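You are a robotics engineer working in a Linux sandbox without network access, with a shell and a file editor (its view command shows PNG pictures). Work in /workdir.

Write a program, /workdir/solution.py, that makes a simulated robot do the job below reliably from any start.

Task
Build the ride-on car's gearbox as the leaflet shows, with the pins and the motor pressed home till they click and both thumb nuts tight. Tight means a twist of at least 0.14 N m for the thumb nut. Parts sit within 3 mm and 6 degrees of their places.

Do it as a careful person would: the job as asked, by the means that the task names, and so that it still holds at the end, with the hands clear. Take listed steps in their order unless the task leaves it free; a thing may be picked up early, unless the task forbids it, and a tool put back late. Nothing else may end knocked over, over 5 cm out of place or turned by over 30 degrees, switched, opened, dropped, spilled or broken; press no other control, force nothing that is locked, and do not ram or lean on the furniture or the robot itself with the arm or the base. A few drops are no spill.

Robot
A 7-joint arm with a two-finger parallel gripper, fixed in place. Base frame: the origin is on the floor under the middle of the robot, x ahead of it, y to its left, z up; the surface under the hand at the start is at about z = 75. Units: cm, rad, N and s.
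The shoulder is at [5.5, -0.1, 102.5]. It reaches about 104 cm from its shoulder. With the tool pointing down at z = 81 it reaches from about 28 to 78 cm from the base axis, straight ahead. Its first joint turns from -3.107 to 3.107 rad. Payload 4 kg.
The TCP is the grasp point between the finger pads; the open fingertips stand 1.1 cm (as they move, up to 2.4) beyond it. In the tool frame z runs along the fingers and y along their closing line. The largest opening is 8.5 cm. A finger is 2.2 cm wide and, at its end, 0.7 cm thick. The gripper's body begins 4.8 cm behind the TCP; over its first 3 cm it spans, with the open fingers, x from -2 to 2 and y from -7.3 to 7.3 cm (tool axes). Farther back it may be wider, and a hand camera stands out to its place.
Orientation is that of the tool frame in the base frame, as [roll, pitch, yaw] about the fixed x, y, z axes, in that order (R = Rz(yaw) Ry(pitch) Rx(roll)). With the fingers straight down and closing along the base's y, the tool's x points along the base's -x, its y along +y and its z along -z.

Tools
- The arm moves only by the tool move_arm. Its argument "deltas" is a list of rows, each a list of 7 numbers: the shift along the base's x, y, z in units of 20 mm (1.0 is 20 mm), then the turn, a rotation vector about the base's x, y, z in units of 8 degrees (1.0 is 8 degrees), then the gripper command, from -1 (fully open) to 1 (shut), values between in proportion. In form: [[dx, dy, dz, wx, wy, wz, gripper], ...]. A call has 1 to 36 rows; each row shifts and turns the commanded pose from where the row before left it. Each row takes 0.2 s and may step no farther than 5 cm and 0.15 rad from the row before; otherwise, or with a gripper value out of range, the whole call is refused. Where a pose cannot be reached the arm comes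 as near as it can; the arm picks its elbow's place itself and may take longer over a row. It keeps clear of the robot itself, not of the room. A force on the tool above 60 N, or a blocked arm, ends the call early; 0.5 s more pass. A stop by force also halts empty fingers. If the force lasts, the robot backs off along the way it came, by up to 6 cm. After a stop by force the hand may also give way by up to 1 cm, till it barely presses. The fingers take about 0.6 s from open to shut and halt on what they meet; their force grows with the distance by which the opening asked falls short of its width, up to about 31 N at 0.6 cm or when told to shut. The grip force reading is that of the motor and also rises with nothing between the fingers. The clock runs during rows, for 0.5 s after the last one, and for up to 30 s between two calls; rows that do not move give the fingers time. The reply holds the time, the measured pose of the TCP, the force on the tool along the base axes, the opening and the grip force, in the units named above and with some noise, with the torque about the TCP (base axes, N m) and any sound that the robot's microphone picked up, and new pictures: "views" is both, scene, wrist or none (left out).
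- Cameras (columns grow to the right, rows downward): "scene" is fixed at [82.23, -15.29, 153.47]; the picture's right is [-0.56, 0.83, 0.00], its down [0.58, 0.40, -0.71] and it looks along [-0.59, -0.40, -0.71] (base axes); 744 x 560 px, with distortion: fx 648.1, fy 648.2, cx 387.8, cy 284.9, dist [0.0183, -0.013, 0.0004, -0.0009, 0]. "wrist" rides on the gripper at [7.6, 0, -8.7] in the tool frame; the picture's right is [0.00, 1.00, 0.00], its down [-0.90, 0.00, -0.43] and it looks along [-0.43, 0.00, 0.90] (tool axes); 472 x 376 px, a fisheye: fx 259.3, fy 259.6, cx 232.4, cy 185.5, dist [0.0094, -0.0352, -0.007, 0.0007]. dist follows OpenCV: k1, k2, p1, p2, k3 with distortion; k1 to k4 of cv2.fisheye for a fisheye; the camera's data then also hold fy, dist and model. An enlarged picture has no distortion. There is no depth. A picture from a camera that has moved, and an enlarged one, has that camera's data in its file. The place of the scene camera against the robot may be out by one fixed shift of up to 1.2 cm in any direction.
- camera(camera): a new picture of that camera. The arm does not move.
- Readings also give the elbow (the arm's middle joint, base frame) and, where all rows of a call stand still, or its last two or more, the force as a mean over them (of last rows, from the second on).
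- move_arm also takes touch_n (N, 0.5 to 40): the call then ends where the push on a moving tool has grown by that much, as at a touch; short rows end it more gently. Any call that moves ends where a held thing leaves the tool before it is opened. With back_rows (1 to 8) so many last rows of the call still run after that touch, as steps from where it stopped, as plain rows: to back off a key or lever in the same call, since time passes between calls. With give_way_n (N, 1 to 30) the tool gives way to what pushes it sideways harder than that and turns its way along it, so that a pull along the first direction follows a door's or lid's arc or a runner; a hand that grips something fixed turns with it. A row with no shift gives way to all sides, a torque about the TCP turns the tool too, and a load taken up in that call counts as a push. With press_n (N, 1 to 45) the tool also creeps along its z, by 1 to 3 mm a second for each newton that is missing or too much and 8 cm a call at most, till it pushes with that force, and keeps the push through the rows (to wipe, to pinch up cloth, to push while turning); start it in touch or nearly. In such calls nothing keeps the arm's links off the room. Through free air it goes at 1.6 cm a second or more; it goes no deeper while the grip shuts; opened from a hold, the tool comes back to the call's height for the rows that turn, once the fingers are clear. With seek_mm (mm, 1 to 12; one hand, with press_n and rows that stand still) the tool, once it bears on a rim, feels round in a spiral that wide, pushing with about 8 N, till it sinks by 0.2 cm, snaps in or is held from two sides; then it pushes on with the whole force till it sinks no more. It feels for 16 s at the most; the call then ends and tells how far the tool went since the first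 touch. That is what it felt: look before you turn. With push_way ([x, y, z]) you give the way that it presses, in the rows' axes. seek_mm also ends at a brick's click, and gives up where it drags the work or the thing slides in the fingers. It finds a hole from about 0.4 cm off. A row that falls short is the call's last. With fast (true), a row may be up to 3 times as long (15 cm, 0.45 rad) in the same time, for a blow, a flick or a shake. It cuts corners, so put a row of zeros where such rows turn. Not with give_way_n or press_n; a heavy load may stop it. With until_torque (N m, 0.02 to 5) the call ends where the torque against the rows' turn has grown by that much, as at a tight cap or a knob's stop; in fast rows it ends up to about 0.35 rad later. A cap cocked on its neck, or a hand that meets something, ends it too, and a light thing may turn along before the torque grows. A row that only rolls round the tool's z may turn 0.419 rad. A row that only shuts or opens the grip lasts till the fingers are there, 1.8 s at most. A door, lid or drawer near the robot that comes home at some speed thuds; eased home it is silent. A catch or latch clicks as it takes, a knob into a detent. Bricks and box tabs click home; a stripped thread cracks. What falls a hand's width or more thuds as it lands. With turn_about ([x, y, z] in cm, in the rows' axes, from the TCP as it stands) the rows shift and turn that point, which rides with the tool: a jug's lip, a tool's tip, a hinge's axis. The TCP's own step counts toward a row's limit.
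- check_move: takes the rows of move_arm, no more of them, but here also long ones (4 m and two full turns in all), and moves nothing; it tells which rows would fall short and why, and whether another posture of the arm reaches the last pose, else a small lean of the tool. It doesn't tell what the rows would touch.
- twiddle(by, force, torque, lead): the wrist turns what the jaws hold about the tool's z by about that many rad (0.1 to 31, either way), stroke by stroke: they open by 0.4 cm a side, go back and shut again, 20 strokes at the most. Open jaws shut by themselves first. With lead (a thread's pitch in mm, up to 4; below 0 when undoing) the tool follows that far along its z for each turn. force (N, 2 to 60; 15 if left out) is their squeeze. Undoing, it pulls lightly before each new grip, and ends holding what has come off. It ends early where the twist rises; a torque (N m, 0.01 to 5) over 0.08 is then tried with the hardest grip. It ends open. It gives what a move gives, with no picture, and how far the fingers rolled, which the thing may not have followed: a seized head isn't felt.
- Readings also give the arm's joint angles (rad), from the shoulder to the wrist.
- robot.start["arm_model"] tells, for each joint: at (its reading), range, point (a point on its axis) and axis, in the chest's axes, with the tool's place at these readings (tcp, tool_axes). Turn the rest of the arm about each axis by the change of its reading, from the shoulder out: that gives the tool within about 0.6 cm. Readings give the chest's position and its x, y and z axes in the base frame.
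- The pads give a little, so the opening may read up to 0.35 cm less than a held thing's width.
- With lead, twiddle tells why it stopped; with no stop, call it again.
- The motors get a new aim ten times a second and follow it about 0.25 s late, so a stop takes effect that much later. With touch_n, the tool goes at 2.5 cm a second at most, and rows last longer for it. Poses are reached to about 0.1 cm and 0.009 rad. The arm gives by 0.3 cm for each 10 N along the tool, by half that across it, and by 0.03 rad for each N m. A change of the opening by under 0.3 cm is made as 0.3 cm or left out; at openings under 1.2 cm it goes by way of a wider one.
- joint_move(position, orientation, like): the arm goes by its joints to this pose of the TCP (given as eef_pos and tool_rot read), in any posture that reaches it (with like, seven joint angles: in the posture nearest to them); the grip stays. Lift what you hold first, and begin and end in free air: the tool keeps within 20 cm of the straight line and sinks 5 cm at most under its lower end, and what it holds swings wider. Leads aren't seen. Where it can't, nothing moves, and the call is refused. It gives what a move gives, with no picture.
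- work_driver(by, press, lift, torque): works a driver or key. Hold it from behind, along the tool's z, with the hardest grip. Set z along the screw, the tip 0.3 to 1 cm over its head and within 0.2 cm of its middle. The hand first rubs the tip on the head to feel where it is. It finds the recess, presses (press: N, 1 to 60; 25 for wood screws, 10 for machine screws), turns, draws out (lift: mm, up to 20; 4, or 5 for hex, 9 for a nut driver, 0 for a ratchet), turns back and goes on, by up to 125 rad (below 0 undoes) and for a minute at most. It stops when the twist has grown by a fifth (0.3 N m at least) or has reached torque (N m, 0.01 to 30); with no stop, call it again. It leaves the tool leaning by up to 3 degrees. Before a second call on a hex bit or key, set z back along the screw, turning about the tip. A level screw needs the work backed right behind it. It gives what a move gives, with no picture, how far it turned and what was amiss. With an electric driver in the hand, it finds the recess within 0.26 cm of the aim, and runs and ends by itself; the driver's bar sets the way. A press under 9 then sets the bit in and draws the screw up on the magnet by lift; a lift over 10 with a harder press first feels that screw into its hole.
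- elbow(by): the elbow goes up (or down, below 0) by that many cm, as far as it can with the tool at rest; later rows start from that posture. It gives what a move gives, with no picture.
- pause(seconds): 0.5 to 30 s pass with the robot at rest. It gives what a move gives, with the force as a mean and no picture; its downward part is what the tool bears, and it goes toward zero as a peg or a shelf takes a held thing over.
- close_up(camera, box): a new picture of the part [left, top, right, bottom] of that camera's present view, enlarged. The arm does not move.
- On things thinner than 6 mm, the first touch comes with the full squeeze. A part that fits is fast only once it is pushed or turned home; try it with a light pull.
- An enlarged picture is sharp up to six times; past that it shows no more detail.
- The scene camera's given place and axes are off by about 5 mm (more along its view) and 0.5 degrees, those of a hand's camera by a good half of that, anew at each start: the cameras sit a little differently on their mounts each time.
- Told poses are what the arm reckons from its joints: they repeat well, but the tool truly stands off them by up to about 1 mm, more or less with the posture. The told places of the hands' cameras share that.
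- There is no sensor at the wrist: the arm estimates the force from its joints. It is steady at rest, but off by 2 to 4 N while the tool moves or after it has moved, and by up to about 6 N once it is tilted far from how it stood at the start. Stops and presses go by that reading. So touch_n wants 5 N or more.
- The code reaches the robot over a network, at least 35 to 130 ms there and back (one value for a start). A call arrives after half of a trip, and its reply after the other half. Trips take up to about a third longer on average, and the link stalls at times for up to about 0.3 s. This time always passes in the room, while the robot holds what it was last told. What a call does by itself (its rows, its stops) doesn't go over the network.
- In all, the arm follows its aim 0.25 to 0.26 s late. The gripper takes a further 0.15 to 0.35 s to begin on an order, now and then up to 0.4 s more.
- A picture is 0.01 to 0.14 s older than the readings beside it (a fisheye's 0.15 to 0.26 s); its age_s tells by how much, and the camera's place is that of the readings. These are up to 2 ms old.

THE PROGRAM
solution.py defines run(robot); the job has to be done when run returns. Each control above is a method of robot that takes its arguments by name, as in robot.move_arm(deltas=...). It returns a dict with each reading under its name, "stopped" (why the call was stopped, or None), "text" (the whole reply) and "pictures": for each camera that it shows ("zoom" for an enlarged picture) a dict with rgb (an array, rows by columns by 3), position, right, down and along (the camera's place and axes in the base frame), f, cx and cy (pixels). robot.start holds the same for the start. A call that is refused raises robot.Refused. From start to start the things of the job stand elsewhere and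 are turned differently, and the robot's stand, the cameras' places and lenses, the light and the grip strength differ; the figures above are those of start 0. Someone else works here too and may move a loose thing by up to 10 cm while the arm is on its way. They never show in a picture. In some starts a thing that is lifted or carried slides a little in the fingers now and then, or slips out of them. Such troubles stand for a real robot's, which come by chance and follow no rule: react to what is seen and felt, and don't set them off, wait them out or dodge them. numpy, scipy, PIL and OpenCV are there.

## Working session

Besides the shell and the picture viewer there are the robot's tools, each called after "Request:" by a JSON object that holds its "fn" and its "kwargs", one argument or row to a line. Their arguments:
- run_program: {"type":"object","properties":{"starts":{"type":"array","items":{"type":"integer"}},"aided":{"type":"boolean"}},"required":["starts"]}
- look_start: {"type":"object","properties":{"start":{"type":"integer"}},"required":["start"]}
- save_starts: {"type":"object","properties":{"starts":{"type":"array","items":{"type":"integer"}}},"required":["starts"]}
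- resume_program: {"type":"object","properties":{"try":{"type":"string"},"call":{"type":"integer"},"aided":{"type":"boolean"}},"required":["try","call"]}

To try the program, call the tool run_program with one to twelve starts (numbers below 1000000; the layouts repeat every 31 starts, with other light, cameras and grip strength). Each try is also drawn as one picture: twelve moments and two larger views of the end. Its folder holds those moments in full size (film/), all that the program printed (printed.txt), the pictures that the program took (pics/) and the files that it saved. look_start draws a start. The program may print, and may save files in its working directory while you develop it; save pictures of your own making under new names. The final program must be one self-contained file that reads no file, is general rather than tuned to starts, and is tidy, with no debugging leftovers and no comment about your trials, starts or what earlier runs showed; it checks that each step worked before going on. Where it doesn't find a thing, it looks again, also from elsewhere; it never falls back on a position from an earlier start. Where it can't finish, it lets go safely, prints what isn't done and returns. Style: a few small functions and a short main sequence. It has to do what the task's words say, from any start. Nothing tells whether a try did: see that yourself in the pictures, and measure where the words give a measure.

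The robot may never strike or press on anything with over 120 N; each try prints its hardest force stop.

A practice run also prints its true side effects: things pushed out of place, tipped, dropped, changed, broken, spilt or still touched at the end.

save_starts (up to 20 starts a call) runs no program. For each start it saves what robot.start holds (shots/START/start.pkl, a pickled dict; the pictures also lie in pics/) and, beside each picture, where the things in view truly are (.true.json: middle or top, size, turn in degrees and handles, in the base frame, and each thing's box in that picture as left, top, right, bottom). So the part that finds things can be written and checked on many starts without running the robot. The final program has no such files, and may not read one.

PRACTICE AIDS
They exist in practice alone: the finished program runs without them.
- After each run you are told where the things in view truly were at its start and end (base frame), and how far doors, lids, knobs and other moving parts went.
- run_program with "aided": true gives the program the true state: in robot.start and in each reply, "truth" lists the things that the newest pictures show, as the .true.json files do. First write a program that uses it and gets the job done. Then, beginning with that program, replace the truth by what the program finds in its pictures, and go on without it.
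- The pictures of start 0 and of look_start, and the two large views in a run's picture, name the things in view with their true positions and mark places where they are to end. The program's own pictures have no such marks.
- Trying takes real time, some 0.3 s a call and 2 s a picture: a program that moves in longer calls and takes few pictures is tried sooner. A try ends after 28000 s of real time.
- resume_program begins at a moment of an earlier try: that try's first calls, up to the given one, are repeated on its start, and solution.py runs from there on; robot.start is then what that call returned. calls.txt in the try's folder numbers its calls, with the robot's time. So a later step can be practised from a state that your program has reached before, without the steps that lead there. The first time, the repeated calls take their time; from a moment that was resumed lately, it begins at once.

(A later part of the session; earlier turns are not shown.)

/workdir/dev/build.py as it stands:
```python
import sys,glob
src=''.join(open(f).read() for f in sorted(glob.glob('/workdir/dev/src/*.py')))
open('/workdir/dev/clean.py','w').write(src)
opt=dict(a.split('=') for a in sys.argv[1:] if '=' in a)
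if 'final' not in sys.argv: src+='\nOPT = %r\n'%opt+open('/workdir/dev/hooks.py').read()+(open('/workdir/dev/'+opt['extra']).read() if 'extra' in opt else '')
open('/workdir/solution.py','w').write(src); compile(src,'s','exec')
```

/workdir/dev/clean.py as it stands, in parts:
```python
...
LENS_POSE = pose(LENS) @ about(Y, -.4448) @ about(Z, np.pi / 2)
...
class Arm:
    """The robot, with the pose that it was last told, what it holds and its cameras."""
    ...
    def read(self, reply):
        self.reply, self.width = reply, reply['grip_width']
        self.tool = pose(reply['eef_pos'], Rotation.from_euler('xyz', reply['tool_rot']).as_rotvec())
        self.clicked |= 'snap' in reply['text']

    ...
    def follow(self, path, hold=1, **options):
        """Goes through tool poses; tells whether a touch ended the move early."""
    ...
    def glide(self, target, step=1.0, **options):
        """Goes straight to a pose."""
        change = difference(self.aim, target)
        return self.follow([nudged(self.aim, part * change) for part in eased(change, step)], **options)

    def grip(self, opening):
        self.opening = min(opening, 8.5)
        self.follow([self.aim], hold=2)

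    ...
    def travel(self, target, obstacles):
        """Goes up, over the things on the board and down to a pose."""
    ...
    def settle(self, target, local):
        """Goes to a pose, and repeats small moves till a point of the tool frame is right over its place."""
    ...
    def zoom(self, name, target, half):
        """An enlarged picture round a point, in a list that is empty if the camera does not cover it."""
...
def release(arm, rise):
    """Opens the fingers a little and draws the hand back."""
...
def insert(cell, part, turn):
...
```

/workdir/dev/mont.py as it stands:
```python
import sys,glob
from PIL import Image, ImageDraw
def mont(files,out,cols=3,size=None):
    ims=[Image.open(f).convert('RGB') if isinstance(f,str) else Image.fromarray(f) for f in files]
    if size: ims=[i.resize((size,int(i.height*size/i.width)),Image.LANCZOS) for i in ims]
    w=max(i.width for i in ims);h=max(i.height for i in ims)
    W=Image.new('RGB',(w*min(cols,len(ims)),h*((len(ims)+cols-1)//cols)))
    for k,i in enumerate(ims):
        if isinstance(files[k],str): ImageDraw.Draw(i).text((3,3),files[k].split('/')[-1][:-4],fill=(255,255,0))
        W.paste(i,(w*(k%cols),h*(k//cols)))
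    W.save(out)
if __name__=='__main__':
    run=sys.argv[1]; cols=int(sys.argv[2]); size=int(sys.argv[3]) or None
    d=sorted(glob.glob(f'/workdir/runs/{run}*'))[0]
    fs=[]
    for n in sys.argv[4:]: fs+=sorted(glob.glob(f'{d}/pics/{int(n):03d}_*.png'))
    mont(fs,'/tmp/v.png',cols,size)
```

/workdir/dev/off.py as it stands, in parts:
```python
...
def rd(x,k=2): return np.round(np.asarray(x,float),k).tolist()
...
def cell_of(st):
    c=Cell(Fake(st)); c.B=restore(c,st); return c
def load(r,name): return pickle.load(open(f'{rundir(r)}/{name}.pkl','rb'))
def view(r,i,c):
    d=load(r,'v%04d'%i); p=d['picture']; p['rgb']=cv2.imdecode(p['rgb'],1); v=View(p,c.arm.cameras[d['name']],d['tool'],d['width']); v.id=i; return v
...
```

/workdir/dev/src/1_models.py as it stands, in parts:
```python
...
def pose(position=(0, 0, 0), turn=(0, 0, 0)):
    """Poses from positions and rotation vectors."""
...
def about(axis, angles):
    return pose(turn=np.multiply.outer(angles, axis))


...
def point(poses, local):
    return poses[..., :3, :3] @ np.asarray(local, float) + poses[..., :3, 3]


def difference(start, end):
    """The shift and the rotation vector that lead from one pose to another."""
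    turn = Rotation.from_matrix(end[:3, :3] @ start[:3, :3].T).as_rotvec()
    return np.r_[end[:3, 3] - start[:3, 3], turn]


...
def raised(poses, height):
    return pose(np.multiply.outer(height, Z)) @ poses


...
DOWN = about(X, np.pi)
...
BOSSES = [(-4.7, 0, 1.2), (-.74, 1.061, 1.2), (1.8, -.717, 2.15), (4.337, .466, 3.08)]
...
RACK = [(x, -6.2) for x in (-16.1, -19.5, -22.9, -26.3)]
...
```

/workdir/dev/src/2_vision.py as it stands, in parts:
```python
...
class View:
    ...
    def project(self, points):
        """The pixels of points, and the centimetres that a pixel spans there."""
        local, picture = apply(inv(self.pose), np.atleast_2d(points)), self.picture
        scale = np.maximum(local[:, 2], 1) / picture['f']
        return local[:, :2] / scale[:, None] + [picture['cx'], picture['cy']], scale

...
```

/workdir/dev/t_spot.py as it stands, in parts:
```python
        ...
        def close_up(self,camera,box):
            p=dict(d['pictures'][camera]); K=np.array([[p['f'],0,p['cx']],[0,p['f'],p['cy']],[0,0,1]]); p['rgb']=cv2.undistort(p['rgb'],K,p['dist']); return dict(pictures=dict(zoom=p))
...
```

View /tmp/v.png

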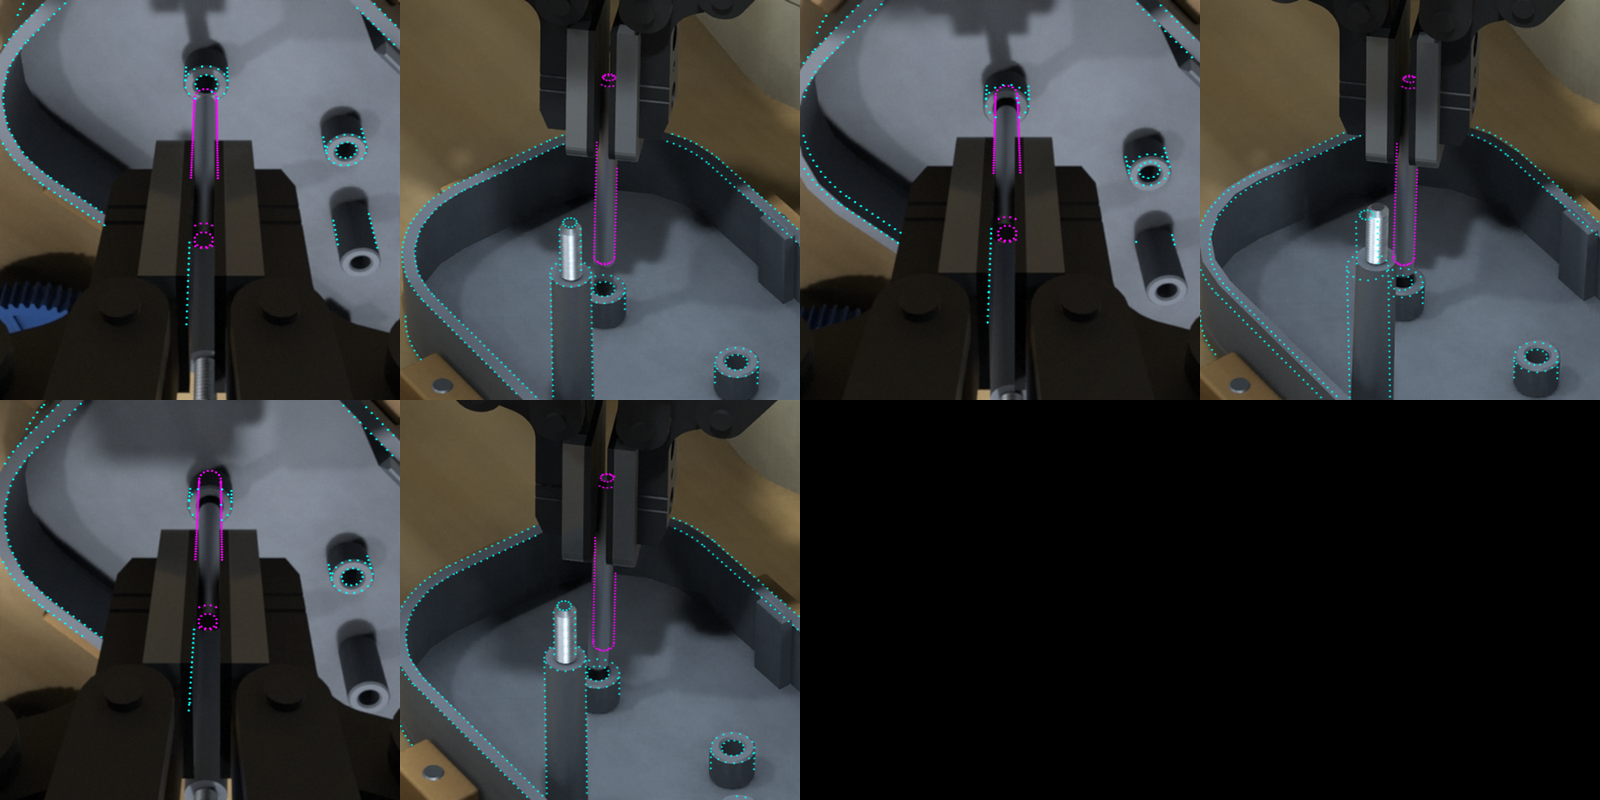

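```bash
cd /workdir && python3 - <<'E'
import sys; sys.path.insert(0,'/workdir/dev')
from off import *
r='012_start14'
c=cell_of(load(r,'f042')['after'])
for i in (27,32,33,35,44,56):
    v=view(r,i,c); print(i,rd(difference(v.tool@LENS_POSE,v.told),3), rd(v.tool[:3,3]), {k:x for k,x in v.picture.items() if k in('age_s',)})
for n in (42,43,44,45):
    f=load(r,'f%03d'%n); print(n,'aim',rd(f['before']['aim'][:3,3]),f['before']['reply']['eef_pos'],f['before']['reply']['force'],f['before']['reply']['wrist_torque'],rd(f['after']['bodies']['pin 1'][0][:3,3]),rd(f['after']['bodies']['pin 1'][0][:3,2],3))
E
sed -n 28,42p runs/012_start14/calls.txt | cut -c1-200
```

```text
27 [0.061, 0.012, -0.013, -0.001, 0.001, 0.0] [47.76, -39.46, 86.3] {'age_s': 0.245}
32 [0.006, -0.006, 0.001, -0.0, -0.001, 0.001] [36.52, -45.45, 90.71] {'age_s': 0.228}
33 [0.006, -0.006, 0.001, -0.0, -0.001, 0.001] [36.52, -45.45, 90.71] {'age_s': 0.234}
35 [-0.0, -0.001, -0.037, 0.001, -0.0, 0.001] [37.25, -46.29, 84.11] {'age_s': 0.241}
44 [0.042, 0.01, -0.031, 0.001, 0.0, 0.001] [37.34, -46.36, 83.67] {'age_s': 0.237}
56 [0.019, -0.012, -0.042, 0.001, -0.0, 0.001] [36.98, -46.17, 83.59] {'age_s': 0.255}
42 aim [36.54, -45.46, 90.68] [36.52, -45.45, 90.71] [1.5, 2.8, -1.5] [-0.38, 0.41, -0.09] [0.07, -0.0, 5.88] [0.0, 0.0, -1.0]
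43 aim [36.54, -45.46, 90.68] [36.52, -45.45, 90.71] [1.5, 2.8, -1.5] [-0.38, 0.41, -0.09] [-0.29, -0.07, 5.59] [-0.126, -0.001, -0.992]
44 aim [37.24, -46.25, 83.85] [37.25, -46.29, 84.11] [-1.3, 3.1, 5.0] [-0.22, -0.06, -0.02] [-0.36, -0.02, 5.5] [-0.102, -0.007, -0.995]
45 aim [37.34, -46.33, 83.74] [37.34, -46.36, 83.67] [1.2, 1.9, -1.9] [-0.21, 0.17, -0.05] [-0.68, -0.09, 5.39] [-0.015, -0.005, -1.0]
28 107.3 s move_arm
29 109.0 s move_arm
30 110.8 s move_arm
31 114.8 s move_arm
32 114.9 s close_up
33 115.1 s close_up
34 117.7 s move_arm
35 117.8 s close_up
36 118.0 s close_up
37 119.9 s move_arm
38 121.0 s move_arm
39 122.0 s move_arm
40 123.0 s move_arm
41 124.1 s move_arm
42 126.5 s move_arm
```

```bash
cd /workdir && cat > dev/x_settle.py <<'E'

def run(robot):
    arm = Arm(robot); out = open('log.txt', 'w')
    def rep(tag):
        for k in range(5):
            print(tag, k, '%.2f' % arm.reply['clock'], np.round(difference(arm.aim, arm.tool) * [1,1,1,100,100,100], 2), arm.reply['force'], file=out)
            if k < 2: 
                r = robot.check_move(deltas=[[0]*6+[1]]) if 0 else robot.pause(seconds=.5); arm.read(r)
            elif k == 2: arm.read(robot.pause(seconds=2))
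            else: break
    arm.opening = 1.8
    T = lambda x, y, z, t=0, h=-1: pose((x, y, z)) @ about(Z, h) @ DOWN @ about(Y, t)
    for k, tg in enumerate([T(36.5, -45.4, 96.7), T(37.2, -46.2, 89.85, .127), T(36.5, -45.4, 96.7), T(37.2, -46.2, 89.85), T(40.5, -39, 97.2, 0, -.8), T(47.7, -39.4, 92.3, .05, -.2), T(30, -20, 92), T(60, -30, 92, 0, -.5)]):
        arm.travel(tg, []); rep('travel%d' % k)
    for d in (-.5, -.15, -.15, .7, -3):
        arm.glide(raised(arm.aim, d), step=.4); rep('glide%.2f' % d)
    r = robot.close_up(camera='wrist', box=[100, 100, 200, 200]); print([k for k in r], r['text'], file=out)
E
python3 dev/build.py extra=x_settle.py
```

```text
(no output)
```

Request:
{"fn": "run_program", "kwargs": {
  "starts": [14]
}}

```text
start 14: the program ran to its end; ended at 100 s after 53 calls; force stops 0; side effects: none; picture: runs/013_start14/film.png
truly, at the start (base frame, cm): output gear middle [4.0, -57.6, 77.4], turned 93.0 degrees; blue gear middle [33.4, -34.9, 77.7], turned 148.0 degrees; orange gear middle [-0.3, -43.3, 77.7], turned 63.0 degrees; green gear middle [17.0, -57.4, 77.6], turned -75.0 degrees; gearbox cover middle [47.2, -59.3, 78.8], turned -9.0 degrees; steel pin middle [58.2, -39.3, 79.0], turned 180.0 degrees; steel pin middle [54.8, -39.3, 79.0], turned 180.0 degrees; steel pin middle [51.4, -39.3, 79.0], turned 180.0 degrees; steel pin middle [48.0, -39.3, 79.0], turned 180.0 degrees; thumb nut middle [63.8, -43.4, 77.0], turned -102.0 degrees; thumb nut middle [34.6, -54.0, 77.0], turned -15.0 degrees; drive motor middle [11.4, -37.9, 79.7], turned 108.0 degrees; gearbox case middle [31.9, -45.5, 79.9], turned 180.0 degrees; gearbox job board middle [32.0, -45.5, 77.1], turned 180.0 degrees
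truly, at the end (base frame, cm): output gear middle [4.0, -57.6, 77.4], turned 93.0 degrees; blue gear middle [33.4, -34.9, 77.7], turned 148.0 degrees; orange gear middle [-0.3, -43.3, 77.7], turned 63.0 degrees; green gear middle [17.0, -57.4, 77.6], turned -75.0 degrees; gearbox cover middle [47.2, -59.3, 78.8], turned -9.0 degrees; steel pin middle [58.2, -39.3, 79.0], turned 180.0 degrees; steel pin middle [54.8, -39.3, 79.0], turned 180.0 degrees; steel pin middle [51.4, -39.3, 79.0], turned 180.0 degrees; steel pin middle [48.0, -39.3, 79.0], turned 180.0 degrees; thumb nut middle [63.8, -43.4, 77.0], turned -102.0 degrees; thumb nut middle [34.6, -54.0, 77.0], turned -15.0 degrees; drive motor middle [11.4, -37.9, 79.7], turned 108.0 degrees; gearbox job board middle [32.0, -45.5, 77.1], turned 180.0 degrees; gearbox case middle [31.9, -45.5, 79.9], turned 180.0 degrees; screwdriver middle [56.3, -64.3, 75.8], turned -160.0 degrees; duster middle [78.0, -64.0, 75.3], its own corners [[84.5, -55.4, 75.1], [83.9, -55.4, 75.3], [84.0, -55.9, 75.4], [84.3, -56.2, 75.6]], 27% lying open
truly, parts that move: test button slides from 0 (shut) to 3 (open) mm: -0 at the start, -0 to -0 on the way, -0 at the end
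```

```bash
cd /workdir && cat runs/013*/log.txt
```

```text
travel0 0 8.00 [-0.01  0.01  0.    0.36 -0.19 -0.2 ] [1.7, 2.1, -0.4]
travel0 1 9.20 [-0.01  0.01  0.01  0.36 -0.19 -0.2 ] [1.7, 2.2, -0.5]
travel0 2 10.30 [-0.01  0.01  0.01  0.36 -0.19 -0.2 ] [1.7, 2.2, -0.4]
travel0 3 12.90 [-0.01  0.01  0.01  0.36 -0.19 -0.2 ] [1.7, 2.1, -0.4]
travel1 0 15.00 [ 0.01 -0.05  0.02 -0.14 -0.16  0.51] [1.2, 1.5, -1.3]
travel1 1 16.10 [ 0.01 -0.06  0.02 -0.12 -0.    0.49] [1.2, 1.7, -1.4]
travel1 2 17.30 [ 0.01 -0.06  0.02 -0.12 -0.    0.49] [1.2, 1.6, -1.3]
travel1 3 19.90 [ 0.01 -0.06  0.02 -0.12 -0.    0.49] [1.0, 1.7, -1.4]
travel2 0 21.90 [0.   0.01 0.02 0.08 0.24 0.  ] [1.7, 1.5, -0.9]
travel2 1 23.10 [0.   0.01 0.01 0.08 0.24 0.  ] [1.7, 1.4, -1.0]
travel2 2 24.20 [0.   0.01 0.01 0.08 0.24 0.  ] [1.6, 1.5, -0.9]
travel2 3 26.90 [0.   0.   0.01 0.08 0.24 0.  ] [1.5, 1.5, -1.0]
travel3 0 28.90 [-0.03 -0.04  0.01  0.08  0.24  0.  ] [1.1, 1.7, -1.6]
travel3 1 30.00 [-0.03 -0.04  0.02  0.08  0.24  0.  ] [1.1, 1.7, -1.6]
travel3 2 31.20 [-0.03 -0.04  0.02  0.08  0.24  0.  ] [0.9, 1.6, -1.7]
travel3 3 33.80 [-0.03 -0.04  0.02  0.08  0.24  0.  ] [1.1, 1.7, -1.5]
travel4 0 36.20 [-0.01 -0.05  0.03 -0.11  0.11 -0.1 ] [-2.1, 1.2, -1.1]
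travel4 1 37.40 [-0.02 -0.04  0.03 -0.11  0.11 -0.1 ] [-2.3, 1.1, -1.1]
travel4 2 38.50 [-0.01 -0.04  0.03 -0.11  0.11 -0.1 ] [-2.3, 1.3, -1.1]
travel4 3 41.20 [-0.01 -0.04  0.03 -0.11  0.11 -0.1 ] [-2.1, 1.2, -1.1]
travel5 0 44.00 [ 0.04 -0.05  0.01 -0.08  0.42 -0.11] [-0.7, 2.5, 0.8]
travel5 1 45.10 [ 0.03 -0.05  0.02 -0.08  0.42 -0.11] [-0.7, 2.6, 0.8]
travel5 2 46.30 [ 0.03 -0.05  0.02 -0.08  0.42 -0.11] [-0.7, 2.6, 0.7]
travel5 3 48.90 [ 0.04 -0.05  0.02 -0.08  0.42 -0.11] [-0.8, 2.5, 0.9]
travel6 0 52.80 [ 0.06 -0.06  0.07 -0.19 -0.07  0.2 ] [1.8, 3.0, -1.1]
travel6 1 53.90 [ 0.06 -0.06  0.05 -0.19 -0.07  0.2 ] [1.8, 3.0, -1.1]
travel6 2 55.00 [ 0.06 -0.06  0.06 -0.19 -0.07  0.2 ] [1.7, 3.0, -1.3]
travel6 3 57.70 [ 0.06 -0.06  0.06 -0.19 -0.07  0.2 ] [1.7, 3.0, -1.3]
travel7 0 61.90 [ 0.04 -0.08  0.04 -0.14 -0.38  0.3 ] [-0.3, 3.1, -0.7]
travel7 1 63.10 [ 0.04 -0.07  0.04 -0.14 -0.38  0.3 ] [-0.3, 3.2, -0.7]
travel7 2 64.20 [ 0.04 -0.07  0.04 -0.14 -0.38  0.3 ] [-0.4, 3.1, -0.7]
travel7 3 66.80 [ 0.04 -0.07  0.04 -0.14 -0.38  0.3 ] [-0.4, 3.3, -0.7]
glide-0.50 0 68.00 [ 0.08 -0.1   0.03 -0.14 -0.38  0.3 ] [-1.4, 2.4, -0.3]
glide-0.50 1 69.20 [ 0.09 -0.1   0.06 -0.14 -0.38  0.3 ] [-1.4, 2.4, -0.2]
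glide-0.50 2 70.30 [ 0.09 -0.1   0.05 -0.14 -0.38  0.3 ] [-1.4, 2.6, -0.1]
glide-0.50 3 73.00 [ 0.09 -0.1   0.06 -0.14 -0.38  0.3 ] [-1.3, 2.3, -0.1]
glide-0.15 0 74.00 [ 0.09 -0.09  0.01 -0.14 -0.38  0.3 ] [1.2, 2.9, 0.2]
glide-0.15 1 75.20 [ 0.1  -0.1   0.04 -0.14 -0.38  0.3 ] [1.2, 2.9, 0.2]
glide-0.15 2 76.30 [ 0.1  -0.1   0.03 -0.14 -0.38  0.3 ] [1.0, 2.9, 0.2]
glide-0.15 3 79.00 [ 0.1  -0.1   0.03 -0.14 -0.38  0.3 ] [1.3, 2.9, 0.1]
glide-0.15 0 80.00 [ 0.06 -0.09  0.07 -0.14 -0.38  0.3 ] [0.8, 2.9, -1.5]
glide-0.15 1 81.10 [ 0.07 -0.1   0.08 -0.14 -0.38  0.3 ] [0.7, 3.0, -1.3]
glide-0.15 2 82.30 [ 0.07 -0.1   0.08 -0.14 -0.38  0.3 ] [0.9, 2.9, -1.4]
glide-0.15 3 84.90 [ 0.07 -0.1   0.08 -0.14 -0.38  0.3 ] [0.7, 2.9, -1.3]
glide0.70 0 86.30 [ 0.08 -0.08  0.02 -0.14 -0.38  0.3 ] [1.7, 2.4, -1.6]
glide0.70 1 87.50 [ 0.08 -0.07 -0.01 -0.14 -0.38  0.3 ] [1.6, 2.4, -1.7]
glide0.70 2 88.60 [ 0.08 -0.07 -0.01 -0.14 -0.38  0.3 ] [1.4, 2.4, -1.8]
glide0.70 3 91.30 [ 0.08 -0.07 -0.01 -0.14 -0.38  0.3 ] [1.6, 2.4, -1.6]
glide-3.00 0 94.50 [ 0.08 -0.08  0.06 -0.14 -0.38  0.3 ] [1.0, 3.5, -1.5]
glide-3.00 1 95.60 [ 0.09 -0.08  0.07 -0.14 -0.38  0.3 ] [1.0, 3.3, -1.7]
glide-3.00 2 96.80 [ 0.09 -0.08  0.07 -0.14 -0.38  0.3 ] [1.0, 3.4, -1.7]
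glide-3.00 3 99.40 [ 0.09 -0.08  0.07 -0.14 -0.38  0.3 ] [1.1, 3.3, -1.8]
['stopped', 'text', '3.96 times; it has an f, cx and cy of its own', 'pictures'] 3.96 times; it has an f, cx and cy of its own
```

```bash
cd /workdir && python3 - <<'E'
import sys; sys.path.insert(0,'dev')
from off import *
r='012_start14'; c=cell_of(load(r,'f044')['after']); ims=[]
for i in (36,45,57,68,35,44,56,67):
    v=view(r,i,c); im=v.picture['rgb']
    p=c.B['case'].pose@np.r_[-4.7,0,1.5,1]
    (u,),(s,)=v.project(p[:3]); h=int(1.3/s); print(i,rd(v.tool[:3,3]))
    x=cv2.getRectSubPix(im,(2*h,2*h),tuple(map(float,u))).astype(float); x=np.clip((x-np.percentile(x,1))/(np.percentile(x,93)-np.percentile(x,1)),0,1)
    ims.append(cv2.resize(np.uint8(255*x),(472,472),interpolation=cv2.INTER_CUBIC))
mont(ims,'/tmp/v.png',4,380)
E
```

```text
36 [37.25, -46.29, 84.11]
45 [37.34, -46.36, 83.67]
57 [36.98, -46.17, 83.59]
68 [37.07, -46.14, 83.61]
35 [37.25, -46.29, 84.11]
44 [37.34, -46.36, 83.67]
56 [36.98, -46.17, 83.59]
67 [37.07, -46.14, 83.61]
```

View /tmp/v.png

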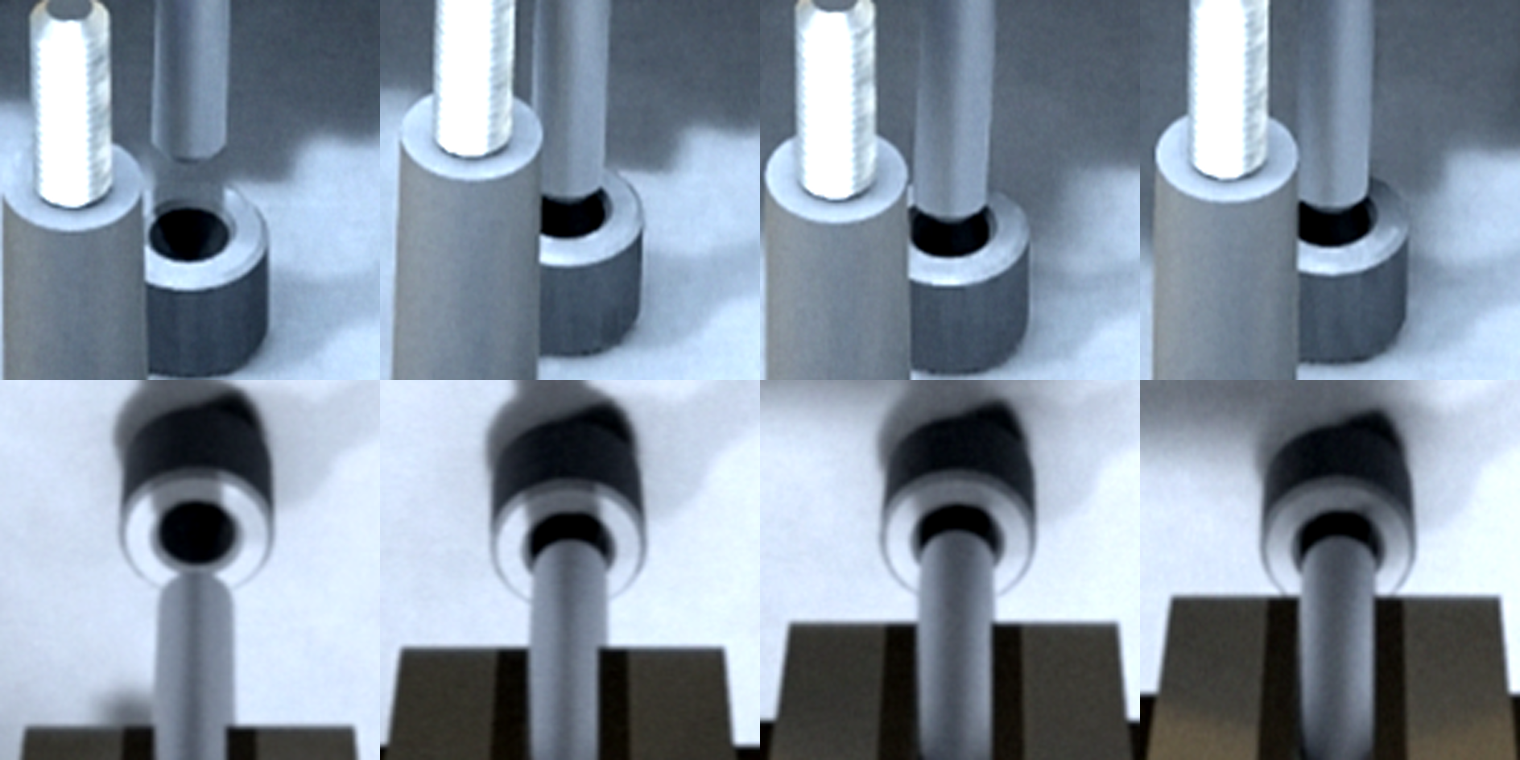

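```bash
cd /workdir && python3 - <<'E'
import sys; sys.path.insert(0,'dev')
from off import *
r='012_start14'; c=cell_of(load(r,'f044')['after']); ims=[]
for i in (33,35,36,102,167,166):
    v=view(r,i,c); im=v.picture['rgb']; h,w=im.shape[:2]
    ims.append(cv2.resize(np.uint8(255*(im[:,(w-h)//2:(w+h)//2]/255)**.6),(500,500)))
mont(ims,'/tmp/v.png',3,500)
E
cut -c1-200 runs/012_start14/raw.txt | tail -22; ls runs/009_start14 runs/009_start14/pics | head -60 | tr '\n' ' '
```

```text
   380 #223 move_arm 2 [11.66, -51.98, 80.85] F [-0.1, 0.6, -1.7] w 2.6 q [-1.4, 1.1, 0.1, 0.8, -0.1, 1.7, 0.2] []
   383 #224 move_arm 11 [11.66, -51.97, 90.82] F [1.4, 0.0, -0.9] w 2.6 q [-1.4, 1.0, 0.1, 0.7, -0.1, 1.9, 0.1] []
   386 #225 move_arm 13 [15.57, -42.72, 89.81] F [-0.5, 1.2, -1.1] w 2.6 q [-1.2, 0.4, 0.2, 2.0, -0.1, 0.6, -0.0] []
   389 #227 move_arm 9 [5.69, -43.71, 89.81] F [-0.4, 3.6, 0.1] w 2.6 q [-1.5, 0.4, 0.2, 2.0, -0.2, 0.6, 0.3] []
   399 #229 move_arm 14 [11.91, -52.41, 82.72] F [-2.0, 1.3, -0.5] w 1.81 q [-1.4, 1.1, 0.2, 0.8, -0.1, 1.7, 0.2] []
   402 #231 move_arm 15 [11.68, -51.56, 81.01] F [-0.4, 1.1, 0.9] w 1.81 q [-1.4, 1.1, 0.2, 0.9, -0.1, 1.6, 0.2] ["stopped in row 10: the force on the tool changed by as much as was asked; the command
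   403 #232 move_arm 1 [11.68, -51.58, 81.01] F [2.6, 1.5, -1.1] w 1.81 q [-1.4, 1.1, 0.2, 0.9, -0.1, 1.7, 0.2] []
   404 #233 move_arm 3 [11.68, -51.58, 81.01] F [2.3, 1.7, -2.0] w 2.6 q [-1.4, 1.1, 0.2, 0.9, -0.1, 1.7, 0.2] []
   406 #234 move_arm 2 [11.68, -51.58, 81.02] F [2.3, 1.7, -1.9] w 2.6 q [-1.4, 1.1, 0.2, 0.9, -0.1, 1.7, 0.2] []
   408 #235 move_arm 11 [11.67, -51.57, 90.75] F [0.4, 1.4, -1.8] w 2.6 q [-1.4, 1.0, 0.2, 0.8, -0.1, 1.9, 0.2] []
   412 #236 move_arm 13 [15.53, -42.11, 89.53] F [-0.8, 1.5, -1.0] w 2.6 q [-1.1, 0.4, 0.3, 2.0, -0.1, 0.6, 0.0] []
   415 #238 move_arm 9 [5.61, -43.14, 89.39] F [1.5, 0.8, 0.1] w 2.6 q [-1.4, 0.4, 0.3, 2.0, -0.2, 0.6, 0.3] []
   426 #240 move_arm 15 [12.87, -52.55, 83.2] F [1.1, 3.0, 1.1] w 1.81 q [-1.3, 1.2, 0.3, 0.6, -0.1, 1.9, -0.0] []
   429 #242 move_arm 16 [12.09, -50.83, 81.09] F [1.2, 3.5, 0.9] w 1.81 q [-1.3, 1.2, 0.3, 0.8, -0.1, 1.8, 0.0] ["stopped in row 11: the force on the tool changed by as much as was asked; the commande
   430 #243 move_arm 1 [12.08, -50.83, 81.09] F [1.1, 3.5, 0.6] w 1.81 q [-1.3, 1.2, 0.3, 0.8, -0.1, 1.8, 0.0] []
   431 #244 move_arm 3 [12.08, -50.83, 81.09] F [0.7, 3.7, 0.4] w 2.6 q [-1.3, 1.2, 0.3, 0.8, -0.1, 1.8, 0.0] []
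   432 #245 move_arm 2 [12.08, -50.83, 81.09] F [0.7, 3.7, 0.4] w 2.6 q [-1.3, 1.2, 0.3, 0.8, -0.1, 1.8, 0.0] []
   435 #246 move_arm 11 [12.09, -50.81, 90.77] F [-0.9, 1.1, -1.8] w 2.6 q [-1.3, 1.1, 0.3, 0.7, -0.1, 2.0, 0.0] []
   436 #247 move_arm 1 [12.09, -50.8, 90.76] F [-0.9, 1.1, -1.9] w 2.6 q [-1.3, 1.1, 0.3, 0.7, -0.1, 2.0, 0.0] []
   438 #248 move_arm 3 [12.09, -50.8, 90.76] F [-0.8, 0.8, -1.9] w 3.4 q [-1.3, 1.1, 0.3, 0.7, -0.1, 2.0, 0.0] []
   439 #249 move_arm 2 [12.09, -50.8, 90.76] F [-0.8, 1.1, -1.9] w 3.4 q [-1.3, 1.1, 0.3, 0.7, -0.1, 2.0, 0.0] []
   440 #250 move_arm 5 [12.09, -50.8, 90.76] F [-0.9, 1.1, -1.9] w 3.4 q [-1.3, 1.1, 0.3, 0.7, -0.1, 2.0, 0.0] []
runs/009_start14: calls.txt film film.png log.txt pics printed.txt solution.py  runs/009_start14/pics: 000_scene.json 000_scene.png 000_wrist.json 000_wrist.png 146_zoom.json 146_zoom.png 147_zoom.json 147_zoom.png 156_zoom.json 156_zoom.png 158_wrist.json 158_wrist.png 159_zoom.json 159_zoom.png 168_zoom.json 168_zoom.png 169_zoom.json 169_zoom.png 182_zoom.json 182_zoom.png 184_wrist.json 184_wrist.png 185_zoom.json 185_zoom.png 195_zoom.json 195_zoom.png 196_zoom.json 196_zoom.png 203_zoom.json 203_zoom.png 205_wrist.json 205_wrist.png 206_zoom.json 206_zoom.png 213_zoom.json 213_zoom.png 214_zoom.json 214_zoom.png 229_zoom.json 229_zoom.png 232_wrist.json 232_wrist.png 233_zoom.json 233_zoom.png 
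```

View /tmp/v.png

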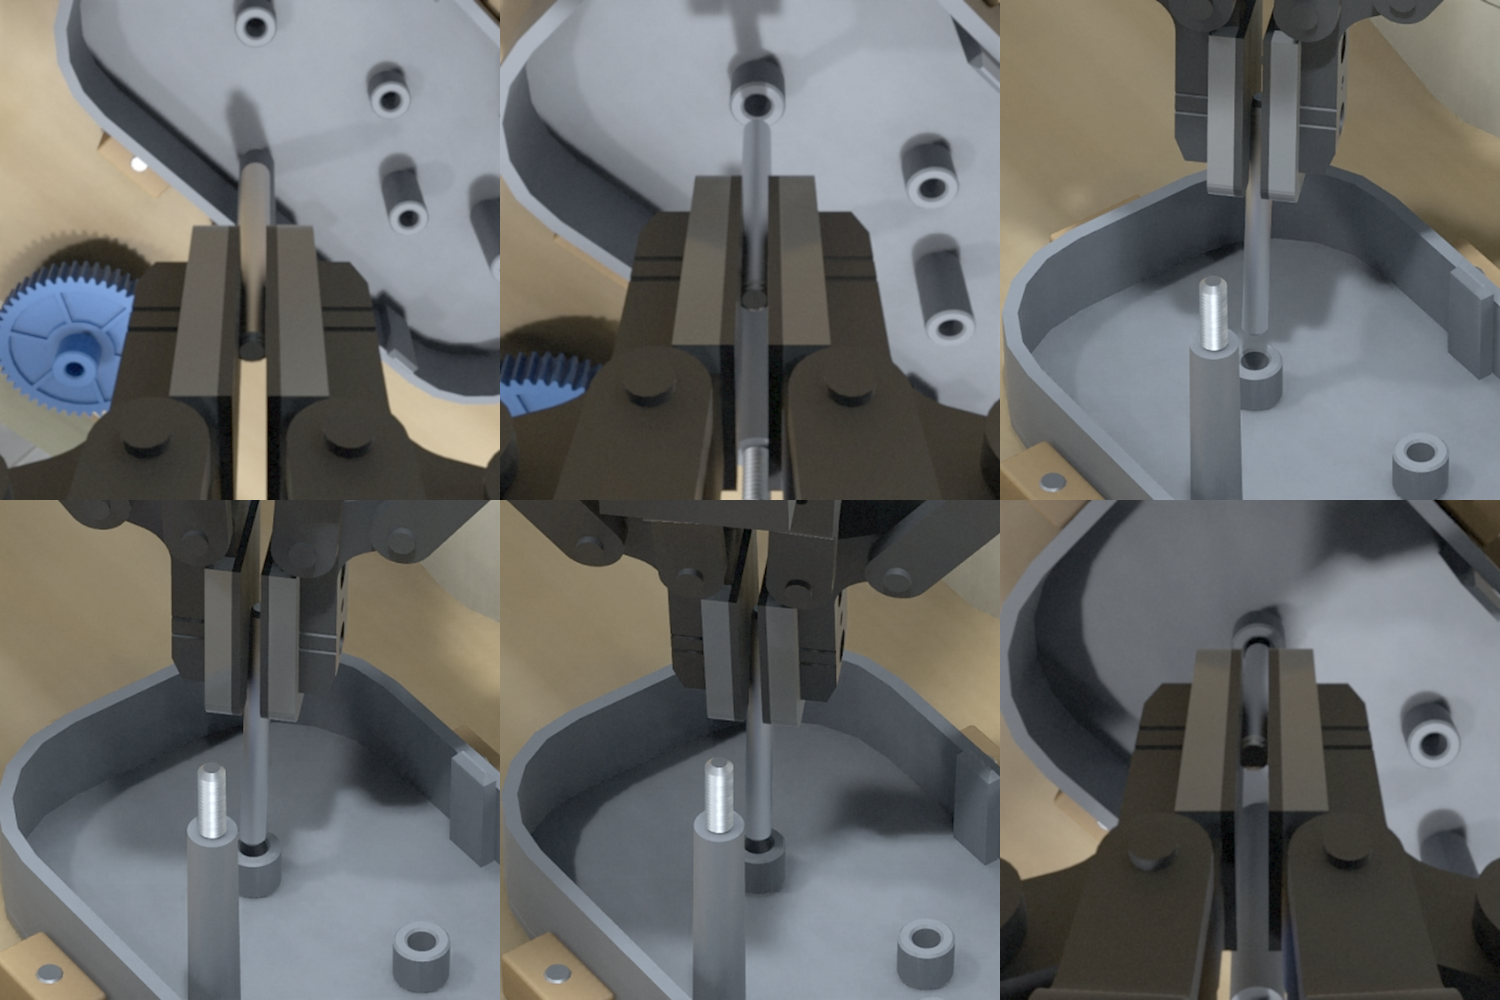

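```bash
cd /workdir && ls dev; head -60 runs/010_start14/log.txt | cut -c1-170; grep -n "pin" runs/010_start14/solution.py | head -20
```

```text
build.py
clean.py
e1.py
e2.py
e3.py
e4.py
e5.py
e6.py
e7.py
g_case.py
g_cover.py
g_cover2.py
g_fix.py
g_parts.py
geo.py
he14.pkl
hooks.py
lib0.py
mont.py
off.py
src
sub.py
t_spot.py
x_settle.py
 t 3.2 [47.92, -39.34, 86.83] err [-0.05 -0.04 -0.01] 0.0024 F [1.3, 3.4, -0.8] T [-0.62, 0.21, 0.05] w 1.77 0.1 []
 t 4.5 [48.01, -39.29, 81.86] err [0.04 0.01 0.02] 0.0028 F [1.0, 1.4, -0.6] T [-0.41, 0.05, 0.12] w 1.77 0.0 []
 t 6.1 [48.01, -39.29, 81.84] err [ 0.    0.   -0.02] 0.0000 F [0.9, 1.3, -0.5] T [-0.39, 0.04, 0.13] w 0.47 35.4 ['mean force: [0.92, 1.34, -0.54]']
 t 7.1 [47.98, -39.24, 87.83] err [ 0.01  0.06 -0.01] 0.0020 F [0.9, 1.7, -2.5] T [-0.44, 0.1, -0.09] w 0.47 36.1 []
 t 8.9 [36.49, -45.48, 90.92] err [-0.08  0.02  0.02] 0.0061 F [0.1, 1.6, -2.5] T [-0.32, 0.1, -0.03] w 0.47 36.6 []
 t 10.0 [36.64, -45.63, 84.29] err [ 0.07 -0.13  0.04] 0.0046 F [-0.2, 2.4, -2.0] T [-0.45, -0.07, -0.05] w 0.47 35.4 []
app [ 0.07 -0.13  1.24] t 10.8 [36.61, -45.48, 83.85]  F [1.4, 2.1, 0.9] T [-0.29, 0.26, -0.05] w 0.47 36.0 []
app [0.04 0.02 0.8 ] t 11.7 [36.61, -45.49, 83.4]  F [0.8, 0.6, 2.4] T [0.0, 0.17, 0.05] w 0.47 35.3 []
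app [0.04 0.01 0.35] t 12.5 [36.61, -45.5, 83.3]  F [1.4, 0.6, 1.9] T [-0.02, 0.22, 0.06] w 0.47 36.0 []
app [0.04 0.   0.25] t 13.3 [36.58, -45.49, 83.18]  F [1.5, 1.6, 1.8] T [-0.29, 0.06, 0.03] w 0.47 35.8 []
seek t 30.4 [36.63, -45.49, 82.24]  F [-1.6, 4.2, 6.2] T [-0.3, 0.29, 0.23] w 0.47 35.5 ['mean force: [0.14, 2.51, 6.45]', 'the tool went since the first touch: [0.03, -0
left 0.1030442440824828
open t 32.4 [36.62, -45.48, 82.24] err [-0.01  0.01  0.  ] 0.0030 F [0.6, 1.8, -1.5] T [-0.32, 0.2, 0.23] w 1.81 0.0 ['mean force: [0.56, 1.87, -1.44]']
 t 33.5 [36.64, -45.5, 88.9] err [ 0.02 -0.02 -0.34] 0.0181 F [1.7, 2.4, -3.2] T [-0.43, 0.26, 0.07] w 1.81 0.1 []
 t 35.3 [51.39, -39.23, 86.82] err [ 0.02  0.07 -0.02] 0.0012 F [-1.3, 2.2, 0.0] T [-0.44, -0.08, 0.11] w 1.81 0.0 []
 t 36.5 [51.37, -39.36, 81.81] err [-0.   -0.06 -0.03] 0.0022 F [2.6, 1.5, 1.4] T [-0.34, 0.45, -0.02] w 1.81 0.0 []
 t 38.2 [51.38, -39.36, 81.84] err [0.01 0.   0.03] 0.0010 F [2.8, 2.1, 1.5] T [-0.42, 0.44, -0.04] w 0.47 36.0 ['mean force: [2.65, 1.86, 1.51]']
 t 39.2 [51.31, -39.34, 87.92] err [-0.06 -0.04  0.08] 0.0024 F [0.1, 2.1, -2.5] T [-0.37, -0.19, -0.01] w 0.47 35.3 []
 t 41.3 [32.59, -46.57, 90.81] err [-0.02 -0.01 -0.09] 0.0019 F [1.8, 0.8, -1.0] T [-0.21, 0.37, 0.0] w 0.47 35.4 []
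 t 42.3 [32.67, -46.54, 84.27] err [0.06 0.02 0.02] 0.0019 F [0.6, 3.3, -0.5] T [-0.49, 0.2, 0.19] w 0.47 35.1 []
app [0.06 0.02 1.22] t 43.1 [32.68, -46.53, 83.78]  F [-0.1, 3.1, -1.4] T [-0.52, 0.13, 0.06] w 0.47 36.0 []
app [0.07 0.03 0.73] t 44.0 [32.63, -46.54, 83.51]  F [0.1, 1.3, 0.2] T [-0.35, -0.03, -0.04] w 0.47 35.8 []
app [0.02 0.02 0.46] t 44.8 [32.63, -46.56, 83.37]  F [0.6, 1.1, 2.9] T [-0.19, 0.11, -0.02] w 0.47 35.6 []
app [0.02 0.   0.32] t 45.7 [32.64, -46.56, 83.03]  F [0.8, 2.7, 2.3] T [-0.44, 0.13, -0.09] w 0.47 35.6 []
seek t 49.4 [32.65, -46.56, 82.12]  F [2.9, 1.7, -0.6] T [-0.4, 0.52, -0.08] w 0.47 35.1 ['mean force: [-0.52, 3.07, 6.71]', 'the tool went since the first touch: [0.03, 
left -0.01695575591750753
open t 51.0 [32.65, -46.56, 82.12] err [0. 0. 0.] 0.0020 F [2.7, 2.1, -1.1] T [-0.38, 0.53, -0.08] w 1.81 0.0 ['mean force: [2.73, 2.06, -0.9]']
 t 52.2 [32.68, -46.57, 89.12] err [ 0.03 -0.01  0.  ] 0.0020 F [0.3, 2.8, -1.4] T [-0.37, 0.03, -0.03] w 1.81 0.0 []
 t 54.2 [54.81, -39.32, 86.76] err [ 0.04 -0.02 -0.08] 0.0041 F [0.5, 0.7, -1.2] T [-0.15, -0.01, 0.14] w 1.81 0.1 []
 t 55.5 [54.7, -39.28, 81.92] err [-0.07  0.02  0.08] 0.0020 F [0.9, 2.5, -0.8] T [-0.47, 0.17, 0.19] w 1.81 0.0 []
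 t 57.3 [54.73, -39.27, 81.92] err [0.03 0.01 0.  ] 0.0028 F [2.4, 3.4, -0.7] T [-0.62, 0.15, 0.19] w 0.47 35.8 ['mean force: [1.6, 3.01, -0.83]']
 t 58.4 [54.75, -39.33, 87.85] err [-0.02 -0.03  0.01] 0.0020 F [-0.4, 1.7, -2.6] T [-0.29, -0.04, -0.06] w 0.47 35.3 []
 t 60.6 [30.04, -44.83, 91.85] err [-0.03 -0.05  0.01] 0.0020 F [-0.7, 2.8, -1.4] T [-0.38, -0.02, -0.13] w 0.47 35.8 []
 t 61.6 [30.1, -44.77, 85.2] err [0.03 0.01 0.01] 0.0083 F [0.4, 3.1, -1.0] T [-0.5, 0.16, -0.02] w 0.47 35.3 []
app [0.03 0.01 1.21] t 62.5 [30.09, -44.81, 84.66]  F [0.8, 2.5, -1.0] T [-0.42, 0.22, 0.05] w 0.47 35.8 []
app [ 0.02 -0.03  0.67] t 63.3 [30.07, -44.77, 84.41]  F [0.2, 1.8, 0.6] T [-0.29, 0.09, 0.11] w 0.47 35.6 []
app [0.   0.01 0.42] t 64.2 [30.06, -44.75, 84.16]  F [0.9, 0.5, 0.8] T [-0.19, 0.18, 0.02] w 0.47 35.9 []
app [-0.01  0.03  0.17] t 65.0 [30.05, -44.77, 84.06]  F [-0.6, 1.1, 3.3] T [-0.3, -0.1, 0.05] w 0.47 35.1 []
seek t 82.3 [30.05, -44.75, 84.01]  F [0.2, 3.3, 8.2] T [-0.3, 0.2, 0.09] w 0.47 35.8 ['mean force: [0.2, 2.32, 6.86]', 'the tool went since the first touch: [0.0, 0.02, 
left 1.873044244082493
open t 84.3 [30.05, -44.72, 84.02] err [0.   0.03 0.01] 0.0020 F [1.6, 1.8, -0.4] T [-0.19, 0.23, 0.09] w 1.81 0.1 ['mean force: [1.64, 1.87, -0.11]']
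 t 85.6 [30.07, -44.65, 90.58] err [ 0.02  0.07 -0.44] 0.0188 F [-1.1, 2.8, -2.7] T [-0.49, -0.03, 0.06] w 1.81 0.0 []
 t 88.0 [58.19, -39.26, 86.69] err [ 0.02  0.04 -0.15] 0.0053 F [1.4, 4.0, -1.5] T [-0.66, 0.37, 0.14] w 1.81 0.1 []
 t 89.3 [58.19, -39.31, 81.9] err [ 0.02 -0.01  0.06] 0.0020 F [1.4, 3.0, 0.0] T [-0.26, 0.27, -0.06] w 1.81 0.1 []
 t 90.9 [58.19, -39.32, 81.92] err [ 0.   -0.01  0.02] 0.0000 F [1.2, 3.4, 0.6] T [-0.33, 0.27, -0.06] w 0.47 36.1 ['mean force: [1.27, 3.14, 0.33]']
 t 92.0 [58.05, -39.31, 87.86] err [-0.12 -0.01  0.02] 0.0022 F [-0.9, 1.5, -2.1] T [-0.37, -0.01, 0.14] w 0.47 36.2 []
 t 94.4 [27.63, -45.99, 92.76] err [ 0.1  -0.02 -0.01] 0.0031 F [1.1, 2.4, -2.3] T [-0.51, 0.11, -0.15] w 0.47 36.0 []
 t 95.4 [27.51, -45.94, 86.16] err [-0.02  0.03  0.04] 0.0092 F [0.3, 1.2, 0.0] T [-0.24, 0.02, 0.02] w 0.47 35.9 []
app [-0.02  0.03  1.24] t 96.3 [27.53, -45.91, 85.55]  F [0.4, 1.5, -0.3] T [-0.24, 0.03, 0.0] w 0.47 35.7 []
app [-0.    0.06  0.63] t 97.1 [27.62, -45.99, 85.38]  F [0.1, 2.0, -1.1] T [-0.33, -0.02, 0.03] w 0.47 36.0 []
app [ 0.09 -0.02  0.46] t 97.9 [27.45, -45.97, 85.05]  F [0.1, 1.2, 0.8] T [-0.19, -0.09, -0.01] w 0.47 35.2 []
app [-0.08 -0.    0.13] t 98.8 [27.61, -45.95, 84.99]  F [0.6, 3.0, -0.3] T [-0.4, -0.03, -0.07] w 0.47 35.9 []
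seek t 110.8 [27.57, -45.95, 82.18]  F [-0.2, 2.8, -0.2] T [-0.42, 0.05, 0.13] w 0.47 35.9 ['mean force: [-0.3, 2.79, 6.36]', 'the tool went since the first touch: [-0.03
left 0.04304424408249474
open t 112.4 [27.57, -45.95, 82.18] err [0. 0. 0.] 0.0000 F [0.2, 2.4, -1.0] T [-0.46, 0.03, 0.13] w 1.81 0.0 ['mean force: [0.1, 2.47, -0.85]']
 t 113.5 [27.6, -46.02, 89.21] err [ 0.03 -0.07  0.03] 0.0020 F [0.6, 1.3, -2.5] T [-0.41, 0.15, 0.05] w 1.81 0.1 []
 t 116.1 [3.98, -57.57, 88.7] err [ 0.    0.02 -0.03] 0.0038 F [1.8, -0.6, -1.4] T [0.06, 0.07, -0.21] w 3.29 0.1 []
 t 117.2 [4.01, -57.59, 80.68] err [ 0.03  0.   -0.05] 0.0058 F [-0.5, 2.9, -1.8] T [-0.3, -0.1, -0.03] w 3.29 0.1 []
app [0.03 0.   0.95] t 118.1 [4.0, -57.6, 80.38]  F [-0.5, 1.9, 0.8] T [-0.17, -0.13, -0.03] w 3.29 0.0 []
app [ 0.02 -0.01  0.65] t 118.9 [4.01, -57.61, 80.04]  F [-0.2, 0.7, -0.9] T [-0.03, -0.2, -0.08] w 3.29 0.1 []
```

```bash
cd /workdir && cat > dev/x_pin.py <<'E'

def run(robot):
    arm = Arm(robot); out = open('log.txt', 'w'); C = pose((31.87, -45.5, 76.4)) @ about(Z, np.pi)
    def P(*a): print(*a, file=out, flush=True)
    def shot(p): robot.close_up(camera='scene', box=[int(x) for x in p])
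    for n, (lean, tip_tilt, off) in enumerate([(0, 0, 0), (.12, 0, 0), (0, 0, .2), (0, .09, 0)]):
        G = about(Z, np.pi - .8) @ pose((0, 0, 5.9)) @ DOWN @ pose((0, 0, 1.5)) @ about(Y, lean) @ pose((0, 0, -1.5))
        pin = C @ pose((*RACK[n], 0)); arm.opening = 1.8
        arm.travel(raised(pin @ G, 4), []); arm.settle(pin @ G, (0, 0, 1.5)); arm.grip(0); held = inv(arm.tool) @ pin
        arm.glide(raised(arm.aim, 3))
        b = BOSSES[n]; tipz = lambda T: point(inv(C) @ T @ held, (0, 0, 0)) - b
        at = lambda h, o=off: C @ pose((b[0] + o, b[1], b[2] + h)) @ about(Y, tip_tilt) @ inv(held)
        arm.travel(at(1.4), []); arm.settle(at(1.2), held[:3, 3]); P('pin', n + 1)
        def step(d, x=0):
            arm.follow([pose(d * Z - x * X) @ arm.aim])
            P('  aim %5.2f tip %s lag %5.2f F %s %s' % (tipz(arm.aim)[2], np.round(tipz(arm.tool), 2), arm.tool[2, 3] - arm.aim[2, 3], arm.reply['force'], 'CLICK' * arm.clicked))
        arm.clicked = False
        for _ in range(10): step(-.15)
        if off:
            for _ in range(5): step(0, -.05)
        arm.zoom('scene', point(C, b), 6)
        if n < 2:
            for _ in range(4): step(.2)
            arm.zoom('scene', point(C, b), 6)
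            for _ in range(4): step(-.2)
        while not arm.clicked and arm.tool[2, 3] - arm.aim[2, 3] < 1.1: step(-.15)
        arm.zoom('scene', point(C, b), 6)
        release(arm, 5)
E
python3 dev/build.py extra=x_pin.py
```

```text
(no output)
```

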